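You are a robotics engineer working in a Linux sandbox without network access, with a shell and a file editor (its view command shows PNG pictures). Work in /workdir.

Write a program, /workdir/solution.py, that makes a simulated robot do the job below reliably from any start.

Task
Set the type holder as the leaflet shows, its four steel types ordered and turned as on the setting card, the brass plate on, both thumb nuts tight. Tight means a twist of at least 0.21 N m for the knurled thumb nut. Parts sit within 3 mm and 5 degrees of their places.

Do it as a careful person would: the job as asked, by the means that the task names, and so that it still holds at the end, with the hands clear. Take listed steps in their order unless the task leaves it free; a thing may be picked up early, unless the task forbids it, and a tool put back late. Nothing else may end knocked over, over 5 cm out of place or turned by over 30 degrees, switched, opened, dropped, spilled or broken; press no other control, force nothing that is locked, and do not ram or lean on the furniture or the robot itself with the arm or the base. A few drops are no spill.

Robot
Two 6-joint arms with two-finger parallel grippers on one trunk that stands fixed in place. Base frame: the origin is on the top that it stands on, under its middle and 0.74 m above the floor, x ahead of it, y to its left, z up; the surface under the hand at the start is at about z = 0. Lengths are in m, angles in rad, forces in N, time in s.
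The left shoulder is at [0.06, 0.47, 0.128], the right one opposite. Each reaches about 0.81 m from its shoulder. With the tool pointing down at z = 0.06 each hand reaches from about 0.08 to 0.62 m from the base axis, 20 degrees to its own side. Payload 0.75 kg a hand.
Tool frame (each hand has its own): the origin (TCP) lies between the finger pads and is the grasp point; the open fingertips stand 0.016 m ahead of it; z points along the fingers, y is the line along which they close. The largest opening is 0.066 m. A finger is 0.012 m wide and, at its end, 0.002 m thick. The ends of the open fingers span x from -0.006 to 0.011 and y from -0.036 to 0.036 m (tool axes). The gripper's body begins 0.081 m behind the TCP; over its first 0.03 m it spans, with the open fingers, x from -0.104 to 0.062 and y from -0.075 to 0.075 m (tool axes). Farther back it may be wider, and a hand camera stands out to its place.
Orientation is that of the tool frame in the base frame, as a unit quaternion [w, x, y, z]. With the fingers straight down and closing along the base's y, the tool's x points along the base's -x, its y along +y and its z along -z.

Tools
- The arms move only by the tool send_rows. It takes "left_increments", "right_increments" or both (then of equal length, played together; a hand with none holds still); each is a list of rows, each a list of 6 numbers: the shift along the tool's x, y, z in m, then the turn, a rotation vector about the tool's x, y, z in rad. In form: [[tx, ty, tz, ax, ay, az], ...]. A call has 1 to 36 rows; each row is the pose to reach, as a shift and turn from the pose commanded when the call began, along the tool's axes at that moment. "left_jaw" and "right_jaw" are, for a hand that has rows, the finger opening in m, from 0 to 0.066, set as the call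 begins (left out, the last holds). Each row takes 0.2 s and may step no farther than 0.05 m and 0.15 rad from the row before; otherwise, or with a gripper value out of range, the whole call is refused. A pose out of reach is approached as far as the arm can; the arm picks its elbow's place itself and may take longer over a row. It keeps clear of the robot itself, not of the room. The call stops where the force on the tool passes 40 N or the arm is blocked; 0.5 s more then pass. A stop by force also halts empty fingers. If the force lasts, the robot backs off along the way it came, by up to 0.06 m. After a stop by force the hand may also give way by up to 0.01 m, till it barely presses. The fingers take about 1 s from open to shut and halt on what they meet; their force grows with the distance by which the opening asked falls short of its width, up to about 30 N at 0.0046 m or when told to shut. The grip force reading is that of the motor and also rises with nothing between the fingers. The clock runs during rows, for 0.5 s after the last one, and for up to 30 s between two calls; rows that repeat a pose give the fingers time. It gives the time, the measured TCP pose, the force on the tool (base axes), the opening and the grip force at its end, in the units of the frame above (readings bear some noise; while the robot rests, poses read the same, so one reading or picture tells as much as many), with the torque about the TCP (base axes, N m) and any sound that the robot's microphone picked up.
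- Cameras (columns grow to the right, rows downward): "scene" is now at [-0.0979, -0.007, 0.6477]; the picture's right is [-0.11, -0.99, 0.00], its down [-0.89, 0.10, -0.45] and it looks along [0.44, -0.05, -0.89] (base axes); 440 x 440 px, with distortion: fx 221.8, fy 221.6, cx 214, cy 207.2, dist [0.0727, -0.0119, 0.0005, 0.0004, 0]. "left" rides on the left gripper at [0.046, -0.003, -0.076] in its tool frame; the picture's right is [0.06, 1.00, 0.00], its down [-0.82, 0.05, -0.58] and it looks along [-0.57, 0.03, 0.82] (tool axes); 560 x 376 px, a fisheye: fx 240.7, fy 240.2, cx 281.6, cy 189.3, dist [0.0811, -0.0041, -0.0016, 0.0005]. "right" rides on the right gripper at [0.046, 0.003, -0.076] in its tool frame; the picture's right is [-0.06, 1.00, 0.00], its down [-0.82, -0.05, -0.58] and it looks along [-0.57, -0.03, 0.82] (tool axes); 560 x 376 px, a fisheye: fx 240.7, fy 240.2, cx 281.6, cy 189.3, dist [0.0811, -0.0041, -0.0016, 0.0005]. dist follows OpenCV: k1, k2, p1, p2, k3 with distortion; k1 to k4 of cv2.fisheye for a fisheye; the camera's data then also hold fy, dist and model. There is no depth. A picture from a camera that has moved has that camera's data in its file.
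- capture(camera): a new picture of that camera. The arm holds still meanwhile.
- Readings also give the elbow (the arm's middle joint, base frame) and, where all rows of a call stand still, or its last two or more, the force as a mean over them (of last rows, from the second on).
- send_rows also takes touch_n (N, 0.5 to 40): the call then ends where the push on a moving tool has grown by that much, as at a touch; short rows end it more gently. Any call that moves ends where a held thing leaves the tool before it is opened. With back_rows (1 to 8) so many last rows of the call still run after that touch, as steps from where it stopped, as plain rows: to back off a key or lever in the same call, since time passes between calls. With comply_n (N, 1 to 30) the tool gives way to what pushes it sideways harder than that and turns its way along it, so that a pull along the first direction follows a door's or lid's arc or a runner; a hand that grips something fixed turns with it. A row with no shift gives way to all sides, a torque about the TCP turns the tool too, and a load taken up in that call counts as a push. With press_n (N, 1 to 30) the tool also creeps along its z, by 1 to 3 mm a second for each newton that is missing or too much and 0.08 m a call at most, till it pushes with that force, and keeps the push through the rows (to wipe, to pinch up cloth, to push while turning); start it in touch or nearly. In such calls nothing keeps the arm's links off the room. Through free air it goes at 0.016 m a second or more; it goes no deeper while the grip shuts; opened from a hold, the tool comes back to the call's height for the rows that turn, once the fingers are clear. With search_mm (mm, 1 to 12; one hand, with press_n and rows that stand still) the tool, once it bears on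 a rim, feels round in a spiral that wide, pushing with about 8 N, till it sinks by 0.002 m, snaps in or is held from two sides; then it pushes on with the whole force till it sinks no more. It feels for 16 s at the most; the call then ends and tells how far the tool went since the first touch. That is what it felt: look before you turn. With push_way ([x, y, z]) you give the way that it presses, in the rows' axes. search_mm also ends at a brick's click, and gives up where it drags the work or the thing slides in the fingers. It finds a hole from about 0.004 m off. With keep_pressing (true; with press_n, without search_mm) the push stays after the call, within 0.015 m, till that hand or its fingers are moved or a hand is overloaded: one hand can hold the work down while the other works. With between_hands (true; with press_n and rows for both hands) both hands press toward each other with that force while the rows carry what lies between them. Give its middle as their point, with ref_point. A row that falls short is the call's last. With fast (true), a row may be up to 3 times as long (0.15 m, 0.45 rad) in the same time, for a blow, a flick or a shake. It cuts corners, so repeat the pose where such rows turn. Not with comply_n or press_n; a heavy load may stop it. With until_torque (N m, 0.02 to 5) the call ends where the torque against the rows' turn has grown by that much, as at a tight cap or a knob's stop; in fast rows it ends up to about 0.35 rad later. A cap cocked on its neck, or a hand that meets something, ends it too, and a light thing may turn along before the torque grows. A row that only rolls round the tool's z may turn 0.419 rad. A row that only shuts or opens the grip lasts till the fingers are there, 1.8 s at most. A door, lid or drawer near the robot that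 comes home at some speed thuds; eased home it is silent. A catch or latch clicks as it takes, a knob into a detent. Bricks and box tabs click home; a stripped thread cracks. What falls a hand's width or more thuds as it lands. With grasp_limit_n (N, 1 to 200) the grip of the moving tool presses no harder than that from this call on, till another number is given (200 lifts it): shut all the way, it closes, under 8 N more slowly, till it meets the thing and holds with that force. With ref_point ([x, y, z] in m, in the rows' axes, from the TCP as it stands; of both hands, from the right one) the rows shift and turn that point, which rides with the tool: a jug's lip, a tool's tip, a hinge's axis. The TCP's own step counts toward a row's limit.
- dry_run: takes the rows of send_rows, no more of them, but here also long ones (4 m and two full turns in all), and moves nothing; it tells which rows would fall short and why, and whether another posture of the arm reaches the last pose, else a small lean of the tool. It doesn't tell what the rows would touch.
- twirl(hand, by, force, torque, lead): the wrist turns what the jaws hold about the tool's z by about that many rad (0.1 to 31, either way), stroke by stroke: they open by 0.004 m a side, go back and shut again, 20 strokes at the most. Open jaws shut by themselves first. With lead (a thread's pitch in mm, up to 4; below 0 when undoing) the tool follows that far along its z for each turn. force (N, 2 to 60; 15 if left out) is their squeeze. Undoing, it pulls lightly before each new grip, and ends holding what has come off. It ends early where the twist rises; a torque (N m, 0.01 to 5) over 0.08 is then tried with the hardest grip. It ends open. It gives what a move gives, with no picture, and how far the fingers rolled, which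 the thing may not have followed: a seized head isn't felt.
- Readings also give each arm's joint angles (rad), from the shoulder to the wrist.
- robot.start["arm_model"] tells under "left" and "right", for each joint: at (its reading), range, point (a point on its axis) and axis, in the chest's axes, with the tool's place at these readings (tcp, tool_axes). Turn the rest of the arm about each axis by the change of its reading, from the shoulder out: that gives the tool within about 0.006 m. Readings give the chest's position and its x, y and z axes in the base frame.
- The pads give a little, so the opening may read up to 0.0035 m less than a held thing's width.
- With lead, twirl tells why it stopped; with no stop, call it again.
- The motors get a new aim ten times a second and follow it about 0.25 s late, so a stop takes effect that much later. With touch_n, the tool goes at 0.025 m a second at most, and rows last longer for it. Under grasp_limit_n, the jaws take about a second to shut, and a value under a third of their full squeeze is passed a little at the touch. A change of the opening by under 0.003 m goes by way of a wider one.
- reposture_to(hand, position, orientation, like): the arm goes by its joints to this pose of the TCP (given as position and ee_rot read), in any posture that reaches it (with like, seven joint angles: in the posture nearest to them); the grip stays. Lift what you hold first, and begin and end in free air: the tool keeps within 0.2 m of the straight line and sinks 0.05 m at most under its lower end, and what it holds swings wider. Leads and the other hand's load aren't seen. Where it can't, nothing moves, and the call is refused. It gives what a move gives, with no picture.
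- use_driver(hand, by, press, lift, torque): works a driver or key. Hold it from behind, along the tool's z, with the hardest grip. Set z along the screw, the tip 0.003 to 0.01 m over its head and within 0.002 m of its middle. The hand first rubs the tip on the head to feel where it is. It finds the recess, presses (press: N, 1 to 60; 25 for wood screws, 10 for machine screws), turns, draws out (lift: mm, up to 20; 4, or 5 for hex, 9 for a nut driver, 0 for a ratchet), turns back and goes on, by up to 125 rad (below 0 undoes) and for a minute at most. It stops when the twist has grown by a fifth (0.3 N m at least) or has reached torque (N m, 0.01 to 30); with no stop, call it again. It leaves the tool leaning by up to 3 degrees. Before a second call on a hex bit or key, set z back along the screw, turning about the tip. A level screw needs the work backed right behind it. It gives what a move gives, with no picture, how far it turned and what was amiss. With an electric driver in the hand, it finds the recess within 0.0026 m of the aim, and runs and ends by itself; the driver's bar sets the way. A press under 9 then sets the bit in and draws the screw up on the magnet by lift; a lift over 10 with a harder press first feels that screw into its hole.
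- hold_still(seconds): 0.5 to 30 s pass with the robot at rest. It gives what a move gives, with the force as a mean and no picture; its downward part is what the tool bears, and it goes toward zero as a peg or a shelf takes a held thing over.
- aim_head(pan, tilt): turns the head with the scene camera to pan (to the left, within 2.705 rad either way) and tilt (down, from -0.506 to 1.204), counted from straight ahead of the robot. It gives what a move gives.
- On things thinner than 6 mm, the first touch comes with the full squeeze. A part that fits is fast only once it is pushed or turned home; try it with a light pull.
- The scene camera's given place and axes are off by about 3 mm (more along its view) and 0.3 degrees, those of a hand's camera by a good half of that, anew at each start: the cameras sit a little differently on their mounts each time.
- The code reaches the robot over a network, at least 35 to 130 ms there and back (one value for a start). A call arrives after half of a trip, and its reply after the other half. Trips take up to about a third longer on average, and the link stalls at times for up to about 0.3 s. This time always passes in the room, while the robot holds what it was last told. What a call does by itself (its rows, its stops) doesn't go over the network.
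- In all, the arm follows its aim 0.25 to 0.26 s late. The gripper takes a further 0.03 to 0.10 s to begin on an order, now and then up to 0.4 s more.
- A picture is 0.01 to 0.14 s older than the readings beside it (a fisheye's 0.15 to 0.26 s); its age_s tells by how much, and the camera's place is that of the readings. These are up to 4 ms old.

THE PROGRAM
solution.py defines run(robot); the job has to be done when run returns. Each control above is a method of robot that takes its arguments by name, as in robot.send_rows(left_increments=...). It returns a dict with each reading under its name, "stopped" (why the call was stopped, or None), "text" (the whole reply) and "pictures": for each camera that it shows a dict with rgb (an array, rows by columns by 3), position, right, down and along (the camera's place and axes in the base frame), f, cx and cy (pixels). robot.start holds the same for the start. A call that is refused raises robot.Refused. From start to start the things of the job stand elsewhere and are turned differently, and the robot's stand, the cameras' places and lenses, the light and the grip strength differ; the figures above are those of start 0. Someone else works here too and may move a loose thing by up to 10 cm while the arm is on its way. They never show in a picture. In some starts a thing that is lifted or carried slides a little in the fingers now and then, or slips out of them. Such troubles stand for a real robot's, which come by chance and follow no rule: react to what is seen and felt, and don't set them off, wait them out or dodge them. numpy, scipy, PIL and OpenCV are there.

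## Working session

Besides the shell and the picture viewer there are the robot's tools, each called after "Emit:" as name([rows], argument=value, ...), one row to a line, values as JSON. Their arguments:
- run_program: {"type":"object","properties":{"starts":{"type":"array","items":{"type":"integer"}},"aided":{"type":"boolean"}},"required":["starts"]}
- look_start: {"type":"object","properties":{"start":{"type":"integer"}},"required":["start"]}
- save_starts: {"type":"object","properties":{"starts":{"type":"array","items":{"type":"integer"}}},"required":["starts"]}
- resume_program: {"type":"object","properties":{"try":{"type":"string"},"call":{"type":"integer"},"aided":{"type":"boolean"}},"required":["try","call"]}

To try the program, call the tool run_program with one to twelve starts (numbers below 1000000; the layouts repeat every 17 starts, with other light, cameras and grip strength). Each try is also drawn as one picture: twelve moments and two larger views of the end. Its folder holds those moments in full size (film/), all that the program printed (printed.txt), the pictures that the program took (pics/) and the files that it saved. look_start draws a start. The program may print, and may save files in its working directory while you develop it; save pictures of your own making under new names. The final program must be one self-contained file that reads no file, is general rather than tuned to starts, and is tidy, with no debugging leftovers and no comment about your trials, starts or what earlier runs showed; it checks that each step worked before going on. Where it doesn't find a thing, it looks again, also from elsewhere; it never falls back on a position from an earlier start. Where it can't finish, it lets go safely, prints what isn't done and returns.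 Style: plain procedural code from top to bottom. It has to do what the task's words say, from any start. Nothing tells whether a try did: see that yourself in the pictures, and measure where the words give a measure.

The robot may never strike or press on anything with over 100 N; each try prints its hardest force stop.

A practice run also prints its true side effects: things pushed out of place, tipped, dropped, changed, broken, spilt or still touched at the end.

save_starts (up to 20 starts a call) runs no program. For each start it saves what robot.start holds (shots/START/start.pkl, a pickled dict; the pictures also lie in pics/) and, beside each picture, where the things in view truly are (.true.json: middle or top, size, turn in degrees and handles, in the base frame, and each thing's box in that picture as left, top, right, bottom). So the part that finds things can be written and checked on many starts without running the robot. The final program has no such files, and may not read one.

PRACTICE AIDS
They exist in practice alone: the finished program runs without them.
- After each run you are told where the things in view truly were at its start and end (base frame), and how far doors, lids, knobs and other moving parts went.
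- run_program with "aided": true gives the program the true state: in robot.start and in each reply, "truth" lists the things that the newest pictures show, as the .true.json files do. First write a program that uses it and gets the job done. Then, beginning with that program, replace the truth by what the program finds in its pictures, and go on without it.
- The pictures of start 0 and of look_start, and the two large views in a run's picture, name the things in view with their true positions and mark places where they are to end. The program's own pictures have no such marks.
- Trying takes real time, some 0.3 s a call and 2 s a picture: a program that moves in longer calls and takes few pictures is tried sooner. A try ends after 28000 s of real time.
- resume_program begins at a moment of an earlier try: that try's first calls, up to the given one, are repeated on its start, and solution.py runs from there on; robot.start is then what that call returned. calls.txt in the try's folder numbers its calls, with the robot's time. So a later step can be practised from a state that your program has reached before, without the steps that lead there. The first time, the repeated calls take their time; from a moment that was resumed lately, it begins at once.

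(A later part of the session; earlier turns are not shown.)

```bash
cd /workdir && wc -l src/*.py dev/*.py && cat src/00_head.py src/10_arms.py src/20_shapes.py src/25_parts.py
```

```text
    72 src/00_head.py
   150 src/10_arms.py
    75 src/20_shapes.py
    95 src/25_parts.py
   160 src/30_vision.py
   123 src/40_looking.py
   167 src/50_room.py
   115 src/60_finding.py
    37 dev/an1.py
   110 dev/arm0.py
    28 dev/base.py
    33 dev/cam0.py
    13 dev/crop.py
   218 dev/edge0.py
    57 dev/ex1.py
    26 dev/ex2.py
    51 dev/ex3.py
    24 dev/ex4.py
    49 dev/ex5.py
    46 dev/fing.py
   105 dev/g0.py
    11 dev/h1.py
    14 dev/h2.py
     9 dev/k1.py
    22 dev/k2.py
    12 dev/k3.py
    62 dev/lib.py
    44 dev/lib0.py
    15 dev/logs.py
    28 dev/mod0.py
    11 dev/mont.py
    21 dev/p1.py
    31 dev/param.py
    18 dev/plot.py
    14 dev/rec.py
    21 dev/replay.py
     6 dev/t1.py
    36 dev/t2.py
    25 dev/tools.py
  2154 total
"""Sets the type holder: four steel types, the brass plate and two thumb nuts."""
import cv2
import numpy as np
from scipy.spatial.transform import Rotation

HANDS = ("left", "right")
DOWN = np.diag([-1.0, 1.0, -1.0])
UP = np.array([0.0, 0.0, 1.0])
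state = {}


class Trouble(Exception):
    """A step did not work; the message says which."""


# ---------------------------------------------------------------- poses

def turn(vector):
    return cv2.Rodrigues(np.array(vector, float))[0]


def turn_of(matrix):
    return Rotation.from_matrix(matrix).as_rotvec()


def frame(position=(0, 0, 0), axes=None):
    pose = np.eye(4)
    pose[:3, 3] = position
    if axes is not None:
        pose[:3, :3] = axes
    return pose


def upright(x, y, z, yaw):
    return frame((x, y, z), turn((0, 0, yaw)))


def inverse(pose):
    return frame(-pose[:3, :3].T @ pose[:3, 3], pose[:3, :3].T)


def apply(pose, points):
    return np.asarray(points, float) @ pose[:3, :3].T + pose[:3, 3]


def shifted(pose, shift):
    return frame(pose[:3, 3] + shift, pose[:3, :3])


def nudged(pose, step):
    """The pose after a shift and turn along its own axes."""
    return pose @ frame(step[:3], turn(step[3:]))


def step_between(start, end):
    relative = inverse(start) @ end
    return np.r_[relative[:3, 3], turn_of(relative[:3, :3])]


def yaw_of(pose):
    return np.arctan2(pose[1, 0] - pose[0, 1], pose[0, 0] + pose[1, 1])


def wrap(angle):
    return (angle + np.pi) % (2 * np.pi) - np.pi


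def unit(vectors):
    vectors = np.asarray(vectors, float)
    return vectors / np.maximum(np.linalg.norm(vectors, axis=-1, keepdims=True), 1e-12)


# ---------------------------------------------------------------- arms

JOINTS = [0, 1, 3, 4, 5, 6]
DEAD_BAND = np.array([0.0047, 0.0115, 0.0075, 0.003, 0.0015, 0.0055])
SMALLEST_STEP = np.array([0.0012, 0.002, 0.003, 0.003, 0.003, 0.003])


def set_up_arm(hand):
    """Notes the arm's joints. Their true angles differ from the readings by offsets that the pictures will tell."""
    start = state["robot"].start
    model, chest = start["arm_model"][hand], np.array(start["chest position"])
    axes = Rotation.from_matrix(np.array(model["tool_axes"]).T).as_matrix()
    state[hand] = dict(
        at=np.array(model["at"])[JOINTS], range=np.array(model["range"])[JOINTS],
        point=np.array(model["point"])[JOINTS] + chest, axis=unit(np.array(model["axis"])[JOINTS]),
        tool=frame(np.array(model["tcp"]) + chest, axes), lead=np.zeros(6),
        offset=np.zeros(6), doubt=np.diag([0.01, 0.02, 0.03, 0.04, 0.05, 0.05]) ** 2, held=None)


def forward(hand, angles):
    """Tool pose and Jacobian at these joint angles."""
    arm = state[hand]
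    pose, axes, points = np.eye(4), [], []
    for axis, point, angle in zip(arm["axis"], arm["point"], angles - arm["at"]):
        axes.append(pose[:3, :3] @ axis)
        points.append(apply(pose, point))
        matrix = turn(axis * angle)
        pose = pose @ frame(point - matrix @ point, matrix)
    pose = pose @ arm["tool"]
    return pose, np.c_[np.cross(axes, pose[:3, 3] - points), axes].T


def solve(hand, goal, angles=None):
    """Joint angles that give the pose, or None where there are none."""
    arm = state[hand]
    fresh = angles is None
    if fresh:
        wrist = goal[:3, 3] - 0.2 * goal[:3, 2] - arm["point"][0]
        waist = np.arctan2(wrist[1], wrist[0]) * np.sign(arm["axis"][0][2])
        angles = np.array([waist, 0.2, 1.4, 0.0, 1.5, 0.0])
        roll = turn_of(forward(hand, angles)[0][:3, :3].T @ goal[:3, :3])[2]
        angles[5] = roll * np.sign(arm["axis"][5] @ arm["tool"][:3, 2])
    for _ in range(25):
        pose, jacobian = forward(hand, angles)
        error = np.r_[goal[:3, 3] - pose[:3, 3], turn_of(goal[:3, :3] @ pose[:3, :3].T)]
        if np.abs(error).max() < 1e-5:
            return np.r_[angles[:5], wrap(angles[5])] if fresh else angles
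        step = np.linalg.solve(jacobian.T @ jacobian + 1e-6 * np.eye(6), jacobian.T @ error)
        angles = angles + step * min(1.0, 0.5 / np.abs(step).max())
    return None


def reading(hand, name):
    return state["reply"][hand + "_" + name]


def read_pose(hand):
    w, x, y, z = reading(hand, "ee_rot")
    return frame(reading(hand, "position"), Rotation.from_quat([x, y, z, w]).as_matrix())


def read_angles(hand, pose=None):
    """The joint readings, refined by the reading of the tool's pose."""
    angles = np.array(reading(hand, "joint angles"))[JOINTS]
    refined = solve(hand, read_pose(hand) if pose is None else pose, angles)
    return angles if refined is None or np.abs(refined - angles).max() > 0.05 else refined


def tool_pose(hand):
    """Where the tool truly is."""
    return forward(hand, read_angles(hand) + state[hand]["offset"])[0]


def path_between(hand, start, end, fractions):
    """Poses on a straight line between two postures; the wrist rolls the way that stays within its range."""
    first, last = forward(hand, start)[0][:3, 3], forward(hand, end)[0][:3, 3]
    shoulder = state[hand]["point"][0]
    poses = []
    for s in fractions:
        pose = forward(hand, start + s * (end - start))[0]
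        position = first + s * (last - first)
        a, b = position - shoulder, pose[:3, 3] - shoulder
        swing = wrap(np.arctan2(a[1], a[0]) - np.arctan2(b[1], b[0]))
        poses.append(frame(position, turn((0, 0, swing)) @ pose[:3, :3]))
    return poses


def rows_to(command, poses):
    """The rows that lead from the commanded pose through these poses; their turns run on past half a circle."""
    rows = [np.zeros(6)]
    for pose in poses:
        row = step_between(command, pose)
        other = row[3:] - 2 * np.pi * unit(row[3:])
        if np.linalg.norm(other - rows[-1][3:]) < np.linalg.norm(row[3:] - rows[-1][3:]):
            row[3:] = other
        rows.append(row)
    return [row.tolist() for row in rows[1:]]


def send(hand, rows, jaw=None, **options):
    """Plays rows with one hand. Gives why they were stopped, or None."""
    options[hand + "_increments"] = np.array(rows, float).tolist()
    if jaw is not None:
        options[hand + "_jaw"] = float(jaw)
    state["reply"] = state["robot"].send_rows(**options)
    return state["reply"]["stopped"]


def move(hand, goal, stride=0.04, rest=0, **options):
    """Moves the tool straight to a pose; each joint's command leads by its dead band. Gives why it stopped, or None."""
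    arm = state[hand]
    now, end = read_angles(hand), solve(hand, goal)
    if end is None:
        raise Trouble("a pose is out of the %s arm's reach" % hand)
    end = end - arm["offset"]
    lead = np.where(np.abs(end - now) > SMALLEST_STEP, np.sign(end - now) * DEAD_BAND, arm["lead"])
    fractions = np.linspace(0, 1, 13)
    poses = path_between(hand, now + lead, end + lead, fractions)
    steps = np.array([step_between(a, b) for a, b in zip(poses, poses[1:])])
    cost = np.maximum(np.linalg.norm(steps[:, :3], axis=1) / stride, np.linalg.norm(steps[:, 3:], axis=1) / 0.11) + 1e-9
    marks = np.linspace(0, cost.sum(), int(cost.sum()) + 2)
    poses = path_between(hand, now + lead, end + lead, np.interp(marks, np.r_[0, np.cumsum(cost)], fractions))
    poses = poses[int(cost.sum() < 0.5):] + poses[-1:] * rest
    command, stopped = forward(hand, now + arm["lead"])[0], None
    while poses and not stopped:
        part, poses = poses[:26], poses[26:]
        stopped = send(hand, rows_to(command, part), **options)
        command = part[-1]
    after = read_angles(hand)
    slack, at_rim = np.clip(end + lead - after, -2 * DEAD_BAND, 2 * DEAD_BAND), np.sign(after - now) * DEAD_BAND
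    share = np.interp(np.abs(after - now), [0.002, 0.004, 0.03], [0, 0.5, 1])
    arm["lead"] = slack + share * (at_rim - slack)
    return stopped


def settle(hand, goal, tolerance=0.0012, tries=3):
    """Brings the tool to a pose, correcting until the readings agree. Gives the distance that is left."""
    for attempt in range(tries + 1):
        error = step_between(goal, tool_pose(hand))
        left = max(np.linalg.norm(error[:3]), 0.05 * np.linalg.norm(error[3:]))
        if left < tolerance or attempt == tries:
            return left
        move(hand, goal, rest=1)


def set_jaw(hand, opening, **options):
    send(hand, np.zeros((2, 6)), opening, **options)
    return reading(hand, "grip_width")


# ---------------------------------------------------------------- shapes
# A shape is a table of edge points and a list of solid boxes (x0, x1, y0, y1, z0, z1). A row of the table holds
# the place, the edge's direction, two normals that must both face the eye, whether the edge's left side is the
# brighter (1), the darker (-1) or either (0), the colour channel and a weight.

GREY, BRASS, RED = 0, 1, 2


def edge(start, end, faces, side=0, channel=GREY, weight=1.0, spacing=0.003):
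    start, way = np.array(start, float), np.subtract(end, start)
    count = max(1, int(round(np.linalg.norm(way) / spacing))) * (weight > 0)
    places = start + ((np.arange(count) + 0.5) / max(count, 1))[:, None] * way
    return np.c_[places, np.tile(np.r_[unit(way), faces[0], faces[1], side, channel, weight], (count, 1))]


def mark(corners, **options):
    """The rim of a flat patch, its corners given anticlockwise as seen from its front."""
    corners = np.array(corners, float)
    normal = unit(np.cross(corners[1] - corners[0], corners[2] - corners[1]))
    return np.vstack([edge(a, b, (normal, normal), **options) for a, b in zip(corners, np.roll(corners, -1, 0))])


def oblong(x0, x1, y0, y1, z):
    return np.array([(x0, y0, z), (x1, y0, z), (x1, y1, z), (x0, y1, z)], float)


def square(x, y, z, half):
    return oblong(x - half, x + half, y - half, y + half, z)


def circle(x, y, z, radius, count):
    angles = 2 * np.pi * np.arange(count) / count
    radius = radius / np.cos(np.pi / count)
    return np.c_[x + radius * np.cos(angles), y + radius * np.sin(angles), np.full(count, z)]


def prism(foot, top, inner=0.5, **options):
    """The edges of an upright prism: as its outline, and where two of its faces are seen to meet."""
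    head = np.c_[foot[:, :2], np.full(len(foot), top)]
    normals = unit(np.cross(np.roll(foot, -1, 0) - foot, UP))
    rows = []
    for i in range(len(foot)):
        j = (i + 1) % len(foot)
        for a, b, left, right, weight in ((head[i], head[j], UP, normals[i], inner), (foot[j], foot[i], -UP, normals[i], inner),
                                          (foot[j], head[j], normals[i], normals[j], inner * (len(foot) == 4))):
            rows += [edge(a, b, (left, -right), **options), edge(b, a, (right, -left), **options),
                     edge(a, b, (left, right), **dict(options, side=0, channel=GREY, weight=weight))]
    return np.vstack(rows)


def block(box, **options):
    return prism(oblong(*box[:5]), box[5], **options)


def corners_of(boxes):
    return np.array([(x, y, z) for box in boxes for x in box[0:2] for y in box[2:4] for z in box[4:6]])


def shape(edges, boxes):
    return dict(edges=np.vstack(edges), boxes=np.array(boxes, float).reshape(-1, 6))


def moved(form, pose):
    """The same shape, given in other axes."""
    edges = form["edges"].copy()
    edges[:, :12] = (edges[:, :12].reshape(-1, 3) @ pose[:3, :3].T).reshape(-1, 12)
    edges[:, :3] += pose[:3, 3]
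    corners = apply(pose, corners_of(form["boxes"])).reshape(-1, 8, 3)
    return shape([edges], np.stack([corners.min(1), corners.max(1)], 2))


def joined(*forms):
    return shape([form["edges"] for form in forms], np.vstack([form["boxes"] for form in forms]))


# ---------------------------------------------------------------- the parts
# Each part's origin is under its middle. Turned by zero it stands as in the finished job.

SIGNS = ("K", "4", "3", "7")  # in the leaflet's order, which runs from right to left on the setting card
POCKETS = dict(zip(SIGNS, (-0.039, -0.013, 0.013, 0.039)))
STUDS = (-0.086, 0.086)
BLOCK_TOP, POCKET_FLOOR, PAD_TOP, STUD_TOP = 0.04, 0.024, 0.05, 0.0695
SHANK, HEAD, SIGN_TOP = (-0.009, 0.009, -0.009, 0.009, 0, 0.026), (-0.0063, 0.0063, -0.0063, 0.0063, 0.026, 0.04), 0.0425
PLATE_BOX, NUT_RADIUS, NUT_HEIGHT = (-0.016, 0.016, -0.1, 0.1, 0, 0.006), 0.014, 0.015
STROKES = {  # the raised signs, as lines from (x, y) to (x, y) in mm
    "K": [(-5.5, -3.4, 5.5, -3.4), (5.1, 3.9, -1.0, -3.4), (0.8, -0.9, -5.3, 3.8)],
    "4": [(-5.6, 1.8, 5.8, 1.8), (5.3, 1.8, -1.5, -4.2), (-1.5, 4.5, -1.5, -4.5)],
    "3": [(-5.4, 3.3, 5.4, 3.3), (4.5, 4.2, 4.5, -4.1), (0.0, 3.3, 0.0, -2.3), (-4.4, 4.2, -4.4, -4.1)],
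    "7": [(4.5, 4.4, 4.5, -4.1), (4.8, 3.6, -5.4, -1.3)]}
FINGER = np.array([(0.0184, 0.0252, -0.0358), (0.0085, 0.0, 0.0168), (-0.0017, 0.0, 0.0167), (-0.0275, 0.0072, -0.054)])
KNUCKLE = np.array([(-0.034, 0.008, -0.07), (0.0, 0.03, -0.08), (0.0211, 0.0239, -0.0714), (0.0259, 0.024, -0.0612),
                    (0.0296, 0.0237, -0.0562), (0.031, 0.0187, -0.0531), (0.030, 0.012, -0.051), (0.019, 0.021, -0.0275)])


def holder_shape():
    base, body = (-0.0419, 0.0419, -0.125, 0.125, 0, 0.01), (-0.0223, 0.0223, -0.1002, 0.1002, 0.01, BLOCK_TOP)
    pads = [(-0.016, 0.016, y - 0.014, y + 0.014, BLOCK_TOP, PAD_TOP) for y in STUDS]
    studs = [(-0.002, 0.002, y - 0.002, y + 0.002, PAD_TOP, STUD_TOP) for y in STUDS]
    edges = [block(base, side=-1, inner=0, spacing=0.005), block(body, weight=0.5, spacing=0.005)]
    edges += [block(pad, weight=0.4, inner=0.4, spacing=0.005) for pad in pads]
    edges += [mark(square(0, y, BLOCK_TOP, 0.0097), weight=0.6) for y in POCKETS.values()]
    edges += [prism(circle(0, y, PAD_TOP, 0.0026, 10), STUD_TOP, weight=0.4, inner=0.2, spacing=0.004) for y in STUDS]
    for x in (-0.0332, 0.0332):
        for y in (-0.1166, 0.1166):
            edges += [mark(circle(x, y, 0.0119, 0.0045, 8), side=1), mark(circle(x, y, 0.0119, 0.0017, 6), side=-1)]
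    edges.append(mark(oblong(-0.0385, -0.0245, 0.0602, 0.096, 0.01), side=1, channel=RED, spacing=0.004))
    return shape(edges, [base, body] + pads + studs)


def stroke_corners(stroke):
    start, end = np.reshape(stroke, (2, 2)) / 1000
    aside = unit(end - start)[::-1] * (-0.001, 0.001)
    return np.c_[[start - aside, end - aside, end + aside, start + aside], np.full(4, SIGN_TOP)]


def type_shape(sign=None):
    edges = [block(SHANK, spacing=0.002), block(HEAD, side=-1, spacing=0.002)]
    strokes = [stroke_corners(stroke) for stroke in STROKES.get(sign, [])]
    for corners in strokes:
        rim = mark(corners, side=1, weight=0.5, spacing=0.0015)
        covered = [any(cv2.pointPolygonTest(np.float32(1000 * other[:, :2]), tuple(1000 * point[:2]), True) > -0.6
                       for other in strokes if other is not corners) for point in rim]
        edges.append(rim[~np.array(covered)])
    return shape(edges, [SHANK, HEAD, (-0.0055, 0.0055, -0.0045, 0.0045, HEAD[5], SIGN_TOP)])


def plate_shape():
    edges = [block(PLATE_BOX, side=1, channel=BRASS, spacing=0.004)]
    edges += [mark(square(0, y, PLATE_BOX[5], 0.0073), side=-1, weight=0.6) for y in POCKETS.values()]
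    edges += [mark(circle(0, y, PLATE_BOX[5], 0.0035, 10), weight=0.6) for y in STUDS]
    return shape(edges, [PLATE_BOX])


def nut_shape():
    edges = [prism(circle(0, 0, 0, 0.0137, 24), NUT_HEIGHT, inner=0, weight=0.15), mark(circle(0, 0, NUT_HEIGHT, 0.0137, 36)),
             mark(circle(0, 0, NUT_HEIGHT, 0.0037, 12), side=-1, weight=1.3)]
    return shape(edges, [(-x, x, -y, y, 0, NUT_HEIGHT) for x, y in ((0.0128, 0.005), (0.0097, 0.0097), (0.005, 0.0128))])


def tray_shape():
    body = (-0.047, 0.047, -0.052, 0.052, 0, 0.015)
    edges = [block(body, side=1, inner=0, spacing=0.006)]
    edges += [mark(square(x, y, body[5], 0.011), side=-1, spacing=0.006) for x in (-0.0273, 0.0273) for y in (-0.0293, 0.0293)]
    return shape(edges, [body, (-0.012, 0.012, -0.075, 0.075, 0, 0.007)])


def sheet_shape(half, depth, height):
    """A sheet that leans back, its origin in the middle of its foot."""
    return shape([mark([(0, half, 0), (0, -half, 0), (depth, -half, height), (depth, half, height)], side=1, spacing=0.02)], [])


def finger_shape(opening):
    edges = []
    for side in (1, -1):
        corners = (FINGER + (0, opening / 2, 0)) * (1, side, 1)
        corners[0] += 0.35 * (corners[1] - corners[0])
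        corners[3] += 0.2 * (corners[2] - corners[3])
        corners = corners[::side]
        edges += [edge(a, b, (-UP, -UP), side=-1, spacing=0.002)[1:-1] for a, b in zip(corners, corners[1:])]
    return shape(edges, [])


FALLEN = frame((-0.02, 0, SHANK[1]), turn((0, np.pi / 2, 0)))  # a type that lies with its head along x
SHEETS = dict(leaflet=(0.212, 0.15, 0.265), card=(0.151, 0.098, 0.179))
SHAPES = dict(holder=holder_shape(), tray=tray_shape(), plate=plate_shape(), nut=nut_shape(), type=type_shape(),
              fallen=moved(type_shape(), FALLEN))
SHAPES.update({sign: type_shape(sign) for sign in SIGNS})
SHAPES.update({name: sheet_shape(*size) for name, size in SHEETS.items()})
```

```bash
cd /workdir && cat src/30_vision.py src/40_looking.py
```

```text
# ---------------------------------------------------------------- pictures

def camera_of(picture):
    axes = np.c_[picture["right"], picture["down"], picture["along"]]
    return frame(picture["position"], Rotation.from_matrix(axes).as_matrix())


def project(view, points, pose=np.eye(4)):
    """The pixels at which points are seen; they are given in the axes of the pose."""
    x, y, z = np.moveaxis(apply(inverse(view["camera"]) @ pose, points), -1, 0)
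    k = view["dist"]
    if view["model"] == "fisheye":
        radius = np.hypot(x, y) + 1e-12
        angle = np.minimum(np.arctan2(radius, z), 1.6)
        a = angle * angle
        scale = angle * (1 + a * (k[0] + a * (k[1] + a * (k[2] + a * k[3])))) / radius
        u, v = x * scale, y * scale
    else:
        x, y = x / np.maximum(z, 0.01), y / np.maximum(z, 0.01)
        a = np.minimum(x * x + y * y, 2.5)
        scale = 1 + a * (k[0] + a * (k[1] + a * k[4]))
        u = x * scale + 2 * k[2] * x * y + k[3] * (a + 2 * x * x)
        v = y * scale + k[2] * (a + 2 * y * y) + 2 * k[3] * x * y
    return np.stack([view["f"] * u + view["cx"], view["fy"] * v + view["cy"]], -1)


def view_of(picture, camera):
    """A picture made ready for edge work: the slopes of its brightness, yellowness and redness."""
    rgb = picture["rgb"].astype(np.float32)
    grey = rgb.mean(2)
    mask = np.zeros(grey.shape, np.uint8)
    cv2.circle(mask, (int(picture["cx"]), int(picture["cy"])), int(picture["f"] * (1.13 if picture["model"] == "fisheye" else 2)), 1, -1)
    mask[:2] = mask[-2:] = mask[:, :2] = mask[:, -2:] = 0
    lit = rgb[::4, ::4][grey[::4, ::4] > 0.7 * grey.mean()]
    red, green, blue = cv2.split(rgb * (np.median(lit) / np.median(lit, axis=0)).astype(np.float32))
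    layers = cv2.GaussianBlur(np.dstack([grey, (red + 2 * green) / 3 - blue, red - (green + blue) / 2]), (0, 0), 0.6)
    level = cv2.GaussianBlur(grey, (0, 0), 2.5) + 0.25 * float(np.median(lit))
    slope = [cv2.Scharr(layers, cv2.CV_32F, 1 - k, k) / 32 for k in (0, 1)]
    return dict(picture, camera=camera, mask=mask, grey=grey, slope=slope, level=level, maps={})


def blanked(view, solids, margin=2):
    """The view without what lies in or behind these solids, each given by its corners."""
    mask = view["mask"].copy()
    for corners in solids:
        between = corners[:, None, None] + np.linspace(0, 1, 5)[:, None] * (corners[None, :, None] - corners[:, None, None])
        hull = cv2.convexHull(np.round(project(view, between.reshape(-1, 3))).astype(np.int32))
        cv2.fillPoly(mask, [hull], 0)
        cv2.polylines(mask, [hull], True, 0, 2 * margin)
    return dict(view, mask=mask)


def sample(image, pixels):
    flat = np.asarray(pixels, np.float32).reshape(len(pixels), -1, 2)
    values = cv2.remap(image, flat, None, cv2.INTER_LINEAR, borderMode=cv2.BORDER_REPLICATE)
    return values.reshape(pixels.shape[:-1] + image.shape[2:])


def nearest(view, pixels):
    height, width = view["mask"].shape
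    return np.clip(pixels[..., 1] + 0.5, 0, height - 1).astype(int), np.clip(pixels[..., 0] + 0.5, 0, width - 1).astype(int)


def outline(view, form, pose):
    """The shape's edge points that face the camera and that it doesn't hide itself, with their pixels and normals."""
    eye = apply(inverse(pose), view["camera"][:3, 3])
    edges = form["edges"]
    sight = eye - edges[:, :3]
    facing = ((sight * edges[:, 6:9]).sum(1) > 0) & ((sight * edges[:, 9:12]).sum(1) > 0)
    edges, sight = edges[facing], sight[facing, None] + 1e-9
    a = (form["boxes"][:, 0::2] + 2e-4 - edges[:, None, :3]) / sight
    b = (form["boxes"][:, 1::2] - 2e-4 - edges[:, None, :3]) / sight
    enter, leave = np.minimum(a, b).max(2), np.maximum(a, b).min(2)
    edges = edges[~((leave > np.maximum(enter, 0.002)) & (enter < 1)).any(1)]
    pixels = project(view, edges[:, :3], pose)
    along = unit(project(view, edges[:, :3] + 1e-4 * edges[:, 3:6], pose) - pixels)
    return edges, pixels, along[:, ::-1] * (1, -1)


def strength(contrast):
    contrast = np.maximum(contrast, 0)
    return contrast ** 2 / (contrast ** 2 + 0.025 ** 2)


def match(view, edges, pixels, normals, reach):
    """For each edge point the offset along its normal to the likeliest edge in the picture, and that edge's strength."""
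    offsets = np.arange(-reach - 0.5, reach + 0.51, 0.5)
    spots = pixels[:, None] + offsets[:, None] * normals[:, None]
    tangents = normals[:, None, ::-1] * (1, -1)
    rows, channel = np.arange(len(edges)), edges[:, 13].astype(int)
    slope = sum(sample(view["slope"][k], spots + t * tangents)[rows, :, channel] * normals[:, k:k + 1]
                for k in (0, 1) for t in (-1, 0, 1)) / 3
    slope = np.where(edges[:, 12:13] == 0, np.abs(slope), slope * edges[:, 12:13])
    power = strength(slope / sample(view["level"], spots)) * view["mask"][nearest(view, spots)]
    peak = (slope[:, 1:-1] >= slope[:, :-2]) & (slope[:, 1:-1] > slope[:, 2:])
    merit = peak * power[:, 1:-1] * np.maximum(slope[:, 1:-1], 0) ** 0.3 * np.exp(-(offsets[1:-1] / (0.7 * reach)) ** 2)
    best = merit.argmax(1) + 1
    a, b, c = slope[rows, best - 1], slope[rows, best], slope[rows, best + 1]
    fine = np.clip(0.25 * (a - c) / np.minimum(a - 2 * b + c, -1e-6), -0.25, 0.25)
    return offsets[best] + fine, power[rows, best] * (merit.max(1) > 0)


def fit(view, form, pose, expected, doubt, reaches=(4, 3, 2, 2)):
    """Moves the shape until its edges lie on the picture's, held to the expected pose by the covariance `doubt`.
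    Gives the pose, the share of its edges that was found, and how firmly they fix the pose."""
    prior = np.linalg.inv(doubt)
    score, firmness = 0.0, np.zeros((6, 6))
    for reach in reaches:
        edges, pixels, normals = outline(view, form, pose)
        seen = view["mask"][nearest(view, pixels)] > 0
        if seen.sum() < 10:
            return pose, 0.0, np.zeros((6, 6))
        unseen = edges[~seen, 14].sum()
        edges, pixels, normals = edges[seen], pixels[seen], normals[seen]
        offsets, power = match(view, edges, pixels, normals, reach)
        places = edges[:, :3]
        push = np.array([((project(view, places + 1e-5 * axis, pose) - pixels) * normals).sum(1) for axis in np.eye(3)]).T / 1e-5
        slope = np.c_[push, np.cross(places, push)]
        pull, step = prior @ step_between(expected, pose), np.zeros(6)
        for scale in (0.6, 0.4, 0.3, 0.25):
            weight = edges[:, 14] * power / (1 + ((slope @ step - offsets) / (scale * reach)) ** 2) ** 2
            firmness = (slope.T * weight) @ slope
            step = np.linalg.solve(firmness + prior, (slope.T * weight) @ offsets - pull)
        pose = nudged(pose, step)
        score = (edges[:, 14] * power * np.exp(-(slope @ step - offsets) ** 2)).sum() / (edges[:, 14].sum() + 0.1 * unseen)
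    return pose, score, firmness


def edge_maps(view, blur):
    """Blurred edge directions as complex numbers: signed for each channel, and last of all unsigned."""
    if blur not in view["maps"]:
        slope = np.moveaxis(view["slope"][0] + 1j * view["slope"][1], 2, 0) / view["level"]
        size = np.abs(slope) + 1e-6
        signed = slope / size * strength(size / 1.5)
        maps = np.concatenate([signed, signed[:1] * slope[:1] / size[:1]]).astype(np.complex64)
        view["maps"][blur] = np.array([cv2.GaussianBlur(m.real, (0, 0), blur) + 1j * cv2.GaussianBlur(m.imag, (0, 0), blur) for m in maps])
    return view["maps"][blur]


def sweep(view, form, poses, reach, spacing, count=1):
    """Slides the shape over a level grid around each pose. Gives the poses at which its edges agree best with the picture."""
    line = np.arange(-reach, reach + 1e-9, spacing)
    shifts = np.array([(x, y, 0.0) for x in line for y in line])
    distance = np.linalg.norm(poses[len(poses) // 2][:3, 3] - view["camera"][:3, 3])
    maps = edge_maps(view, 0.8 if spacing * view["f"] / distance < 3 else 1.8)
    results = []
    for pose in poses:
        edges, _, normals = outline(view, form, pose)
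        thin = 1 + len(edges) // 130
        edges, normals = edges[::thin], normals[::thin, 0] - 1j * normals[::thin, 1]
        v, u = nearest(view, project(view, apply(pose, edges[:, :3]) + shifts[:, None]))
        layer = np.where(edges[:, 12] == 0, 3, edges[:, 13]).astype(int)
        seen = view["mask"][v, u] * edges[:, 14]
        agreement = (maps[layer, v, u] * np.where(edges[:, 12] == 0, normals, edges[:, 12]) * normals).real
        scores = (agreement * seen).sum(1) / (seen.sum(1) + 0.2 * edges[:, 14].sum() + 1e-9)
        results.append((scores.max(), shifted(pose, shifts[scores.argmax()])))
    results.sort(key=lambda result: -result[0])
    return [pose for _, pose in results[:count]]


# ---------------------------------------------------------------- looking

FIXED = np.array([0.0003, 0.0003, 0.0003, 0.001, 0.001, 0.001])
LOOSE = np.array([0.02, 0.02, 0.0003, 0.002, 0.002, 0.3])


def set_up_camera(hand):
    """Measures where the camera sits on the hand, from the fingers in its first picture."""
    picture = state["robot"].start["pictures"][hand]
    given = inverse(read_pose(hand)) @ camera_of(picture)
    fingers, score, _ = fit(view_of(picture, given), finger_shape(reading(hand, "grip_width")), np.eye(4), np.eye(4),
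                            np.diag([0.003] * 3 + [0.0001] * 3) ** 2, (10, 8, 5, 3, 2))
    state[hand].update(given_mount=given, mount=inverse(fingers) @ given if score > 0.4 else given, last=read_angles(hand))


def hand_view(hand, picture):
    arm = state[hand]
    view = view_of(picture, arm["mount"])
    for side in (1, -1):
        corners = (np.vstack([FINGER[1:], KNUCKLE]) + (0, reading(hand, "grip_width") / 2, 0)) * (1, side, 1)
        border = np.vstack([np.linspace(a, b, 12) for a, b in zip(corners, np.roll(corners, -1, 0))])
        border = np.round(project(view, border)).astype(np.int32)
        cv2.fillPoly(view["mask"], [border], 0)
        cv2.polylines(view["mask"], [border], True, 0, 6)
    angles = read_angles(hand, camera_of(picture) @ inverse(arm["given_mount"]))
    arm["doubt"] = arm["doubt"] + np.diag([0.002 + 0.008 * min(1.0, np.abs(angles - arm["last"]).max())] * 6) ** 2
    arm["last"] = angles
    return dict(view, hand=hand, angles=angles, camera=forward(hand, angles + arm["offset"])[0] @ arm["mount"])


def snap(hand):
    return hand_view(hand, state["robot"].capture(camera=hand)["pictures"][hand])


def slip_of(view, pose):
    """How a thing seems to shift and turn, along its own axes, with each joint's offset."""
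    tool, jacobian = forward(view["hand"], view["angles"] + state[view["hand"]]["offset"])
    shift = jacobian[:3] + np.cross(jacobian[3:].T, pose[:3, 3] - tool[:3, 3]).T
    return -np.r_[pose[:3, :3].T @ shift, pose[:3, :3].T @ jacobian[3:]]


def sighting(view, form, starts, spread, expected=None, reaches=(4, 3, 2, 2)):
    """The best fit of a shape in a picture, from several first guesses."""
    found = []
    for start in starts:
        prior = start if expected is None else expected
        slip, doubt = None, np.diag(spread + 3 * FIXED) ** 2
        if "hand" in view:
            slip = slip_of(view, prior)
            doubt = slip @ state[view["hand"]]["doubt"] @ slip.T + np.diag(spread) ** 2
        pose, score, firmness = fit(view, form, start, prior, doubt, reaches)
        found.append(dict(pose=pose, score=score, firmness=firmness, expected=prior, doubt=doubt, slip=slip))
    return max(found, key=lambda seen: seen["score"])


def learn(view, seen):
    """Corrects the arm's joint offsets, and the view with them, by a sighting. Gives the thing's pose."""
    arm = state[view["hand"]]
    gain = arm["doubt"] @ seen["slip"].T @ np.linalg.inv(seen["doubt"])
    left = np.linalg.inv(np.linalg.inv(seen["doubt"]) + seen["firmness"])
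    arm["offset"] = arm["offset"] + gain @ step_between(seen["expected"], seen["pose"])
    arm["doubt"] = arm["doubt"] - gain @ (seen["doubt"] - left) @ gain.T
    before = view["camera"]
    view["camera"] = forward(view["hand"], view["angles"] + arm["offset"])[0] @ arm["mount"]
    return view["camera"] @ inverse(before) @ seen["pose"]


def search_table(view, name, xs, ys, z, yaws):
    """Looks for a large thing all over a stretch of the table. Gives its pose, or None."""
    tiles = [upright(x, y, z, yaw) for x in np.arange(xs[0] + 0.07, xs[1] + 0.07, 0.14)
             for y in np.arange(ys[0] + 0.07, ys[1] + 0.07, 0.14) for yaw in yaws]
    fits = [fit(view, SHAPES[name], pose, pose, np.diag(LOOSE + FIXED * 3) ** 2, (5, 4, 3, 2, 2))
            for pose in sweep(view, SHAPES[name], tiles, 0.07, 0.01, 6)]
    pose, score, _ = max(fits, key=lambda result: result[1])
    state["score"] = score
    return upright(*pose[:2, 3], z, yaw_of(pose)) if score > 0.35 else None


def busy_spots(view, solids):
    """Places on the table where the picture shows something small that is none of the known solids, likeliest first."""
    xs, ys = np.arange(-0.12, 0.56, 0.002), np.arange(-0.6, 0.6, 0.002)
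    pixels = project(view, np.dstack(np.meshgrid(xs, ys, [0.018], indexing="ij")))
    clear = blanked(view, solids, 1)["mask"][nearest(view, pixels)]
    table = cv2.GaussianBlur(np.log(sample(view["grey"], pixels) + 40), (0, 0), 0.8)
    slope = (cv2.Scharr(table, cv2.CV_32F, 1, 0) + 1j * cv2.Scharr(table, cv2.CV_32F, 0, 1)) / 32 * clear
    size = np.abs(slope) + 1e-9
    power = np.maximum(np.sqrt(size) - 0.06, 0)
    doubled = power * (slope / size) ** 2
    total, along, across = [cv2.GaussianBlur(np.float32(layer), (0, 0), 4.5) for layer in (power, doubled.real, doubled.imag)]
    detail = total - 1.1 * np.hypot(along, across)
    peaks = np.argwhere((detail == cv2.dilate(detail, np.ones((11, 11)))) & (detail > 0.008))
    return [np.array([xs[i], ys[j], detail[i, j]]) for i, j in sorted(peaks, key=lambda peak: -detail[tuple(peak)])]


def small_thing_at(view, spot, reach):
    """The sighting of a type, a fallen type or a nut near a spot, whichever fits best."""
    found = []
    for kind, yaws in (("type", np.arange(5) * np.pi / 10), ("fallen", np.arange(16) * np.pi / 8), ("nut", [0])):
        starts = sweep(view, SHAPES[kind], [upright(spot[0], spot[1], 0, yaw) for yaw in yaws], reach, 0.002, 2)
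        found.append(dict(sighting(view, SHAPES[kind], starts, LOOSE), kind=kind))
    state["all"] = found
    return max(found, key=lambda seen: seen["score"])


def read_sign(view, pose):
    """Which sign a standing type bears and how it is turned. Gives the sign, the type's pose and how clear the reading is."""
    line = (np.arange(44) - 21.5) * 0.0003
    patch = sample(view["grey"], project(view, np.dstack(np.meshgrid(line, line, [SIGN_TOP], indexing="ij")), pose))
    readings = []
    for sign, strokes in STROKES.items():
        drawn = np.zeros((44, 44), np.float32)
        for stroke in strokes:
            cv2.fillPoly(drawn, [np.round((stroke_corners(stroke)[:, 1::-1] / 0.0003 + 21.5) * 16).astype(np.int32)], 1.0, shift=4)
        drawn = cv2.GaussianBlur(drawn, (0, 0), 1.8)[3:-3, 3:-3]
        for quarter in range(4):
            likeness = cv2.matchTemplate(patch, np.rot90(drawn, quarter).copy(), cv2.TM_CCOEFF_NORMED).max()
            readings.append((likeness, sign, quarter))
    readings.sort(reverse=True)
    likeness, sign, quarter = readings[0]
    state["likeness"] = likeness
    return sign, pose @ upright(0, 0, 0, quarter * np.pi / 2), likeness - readings[1][0]
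```

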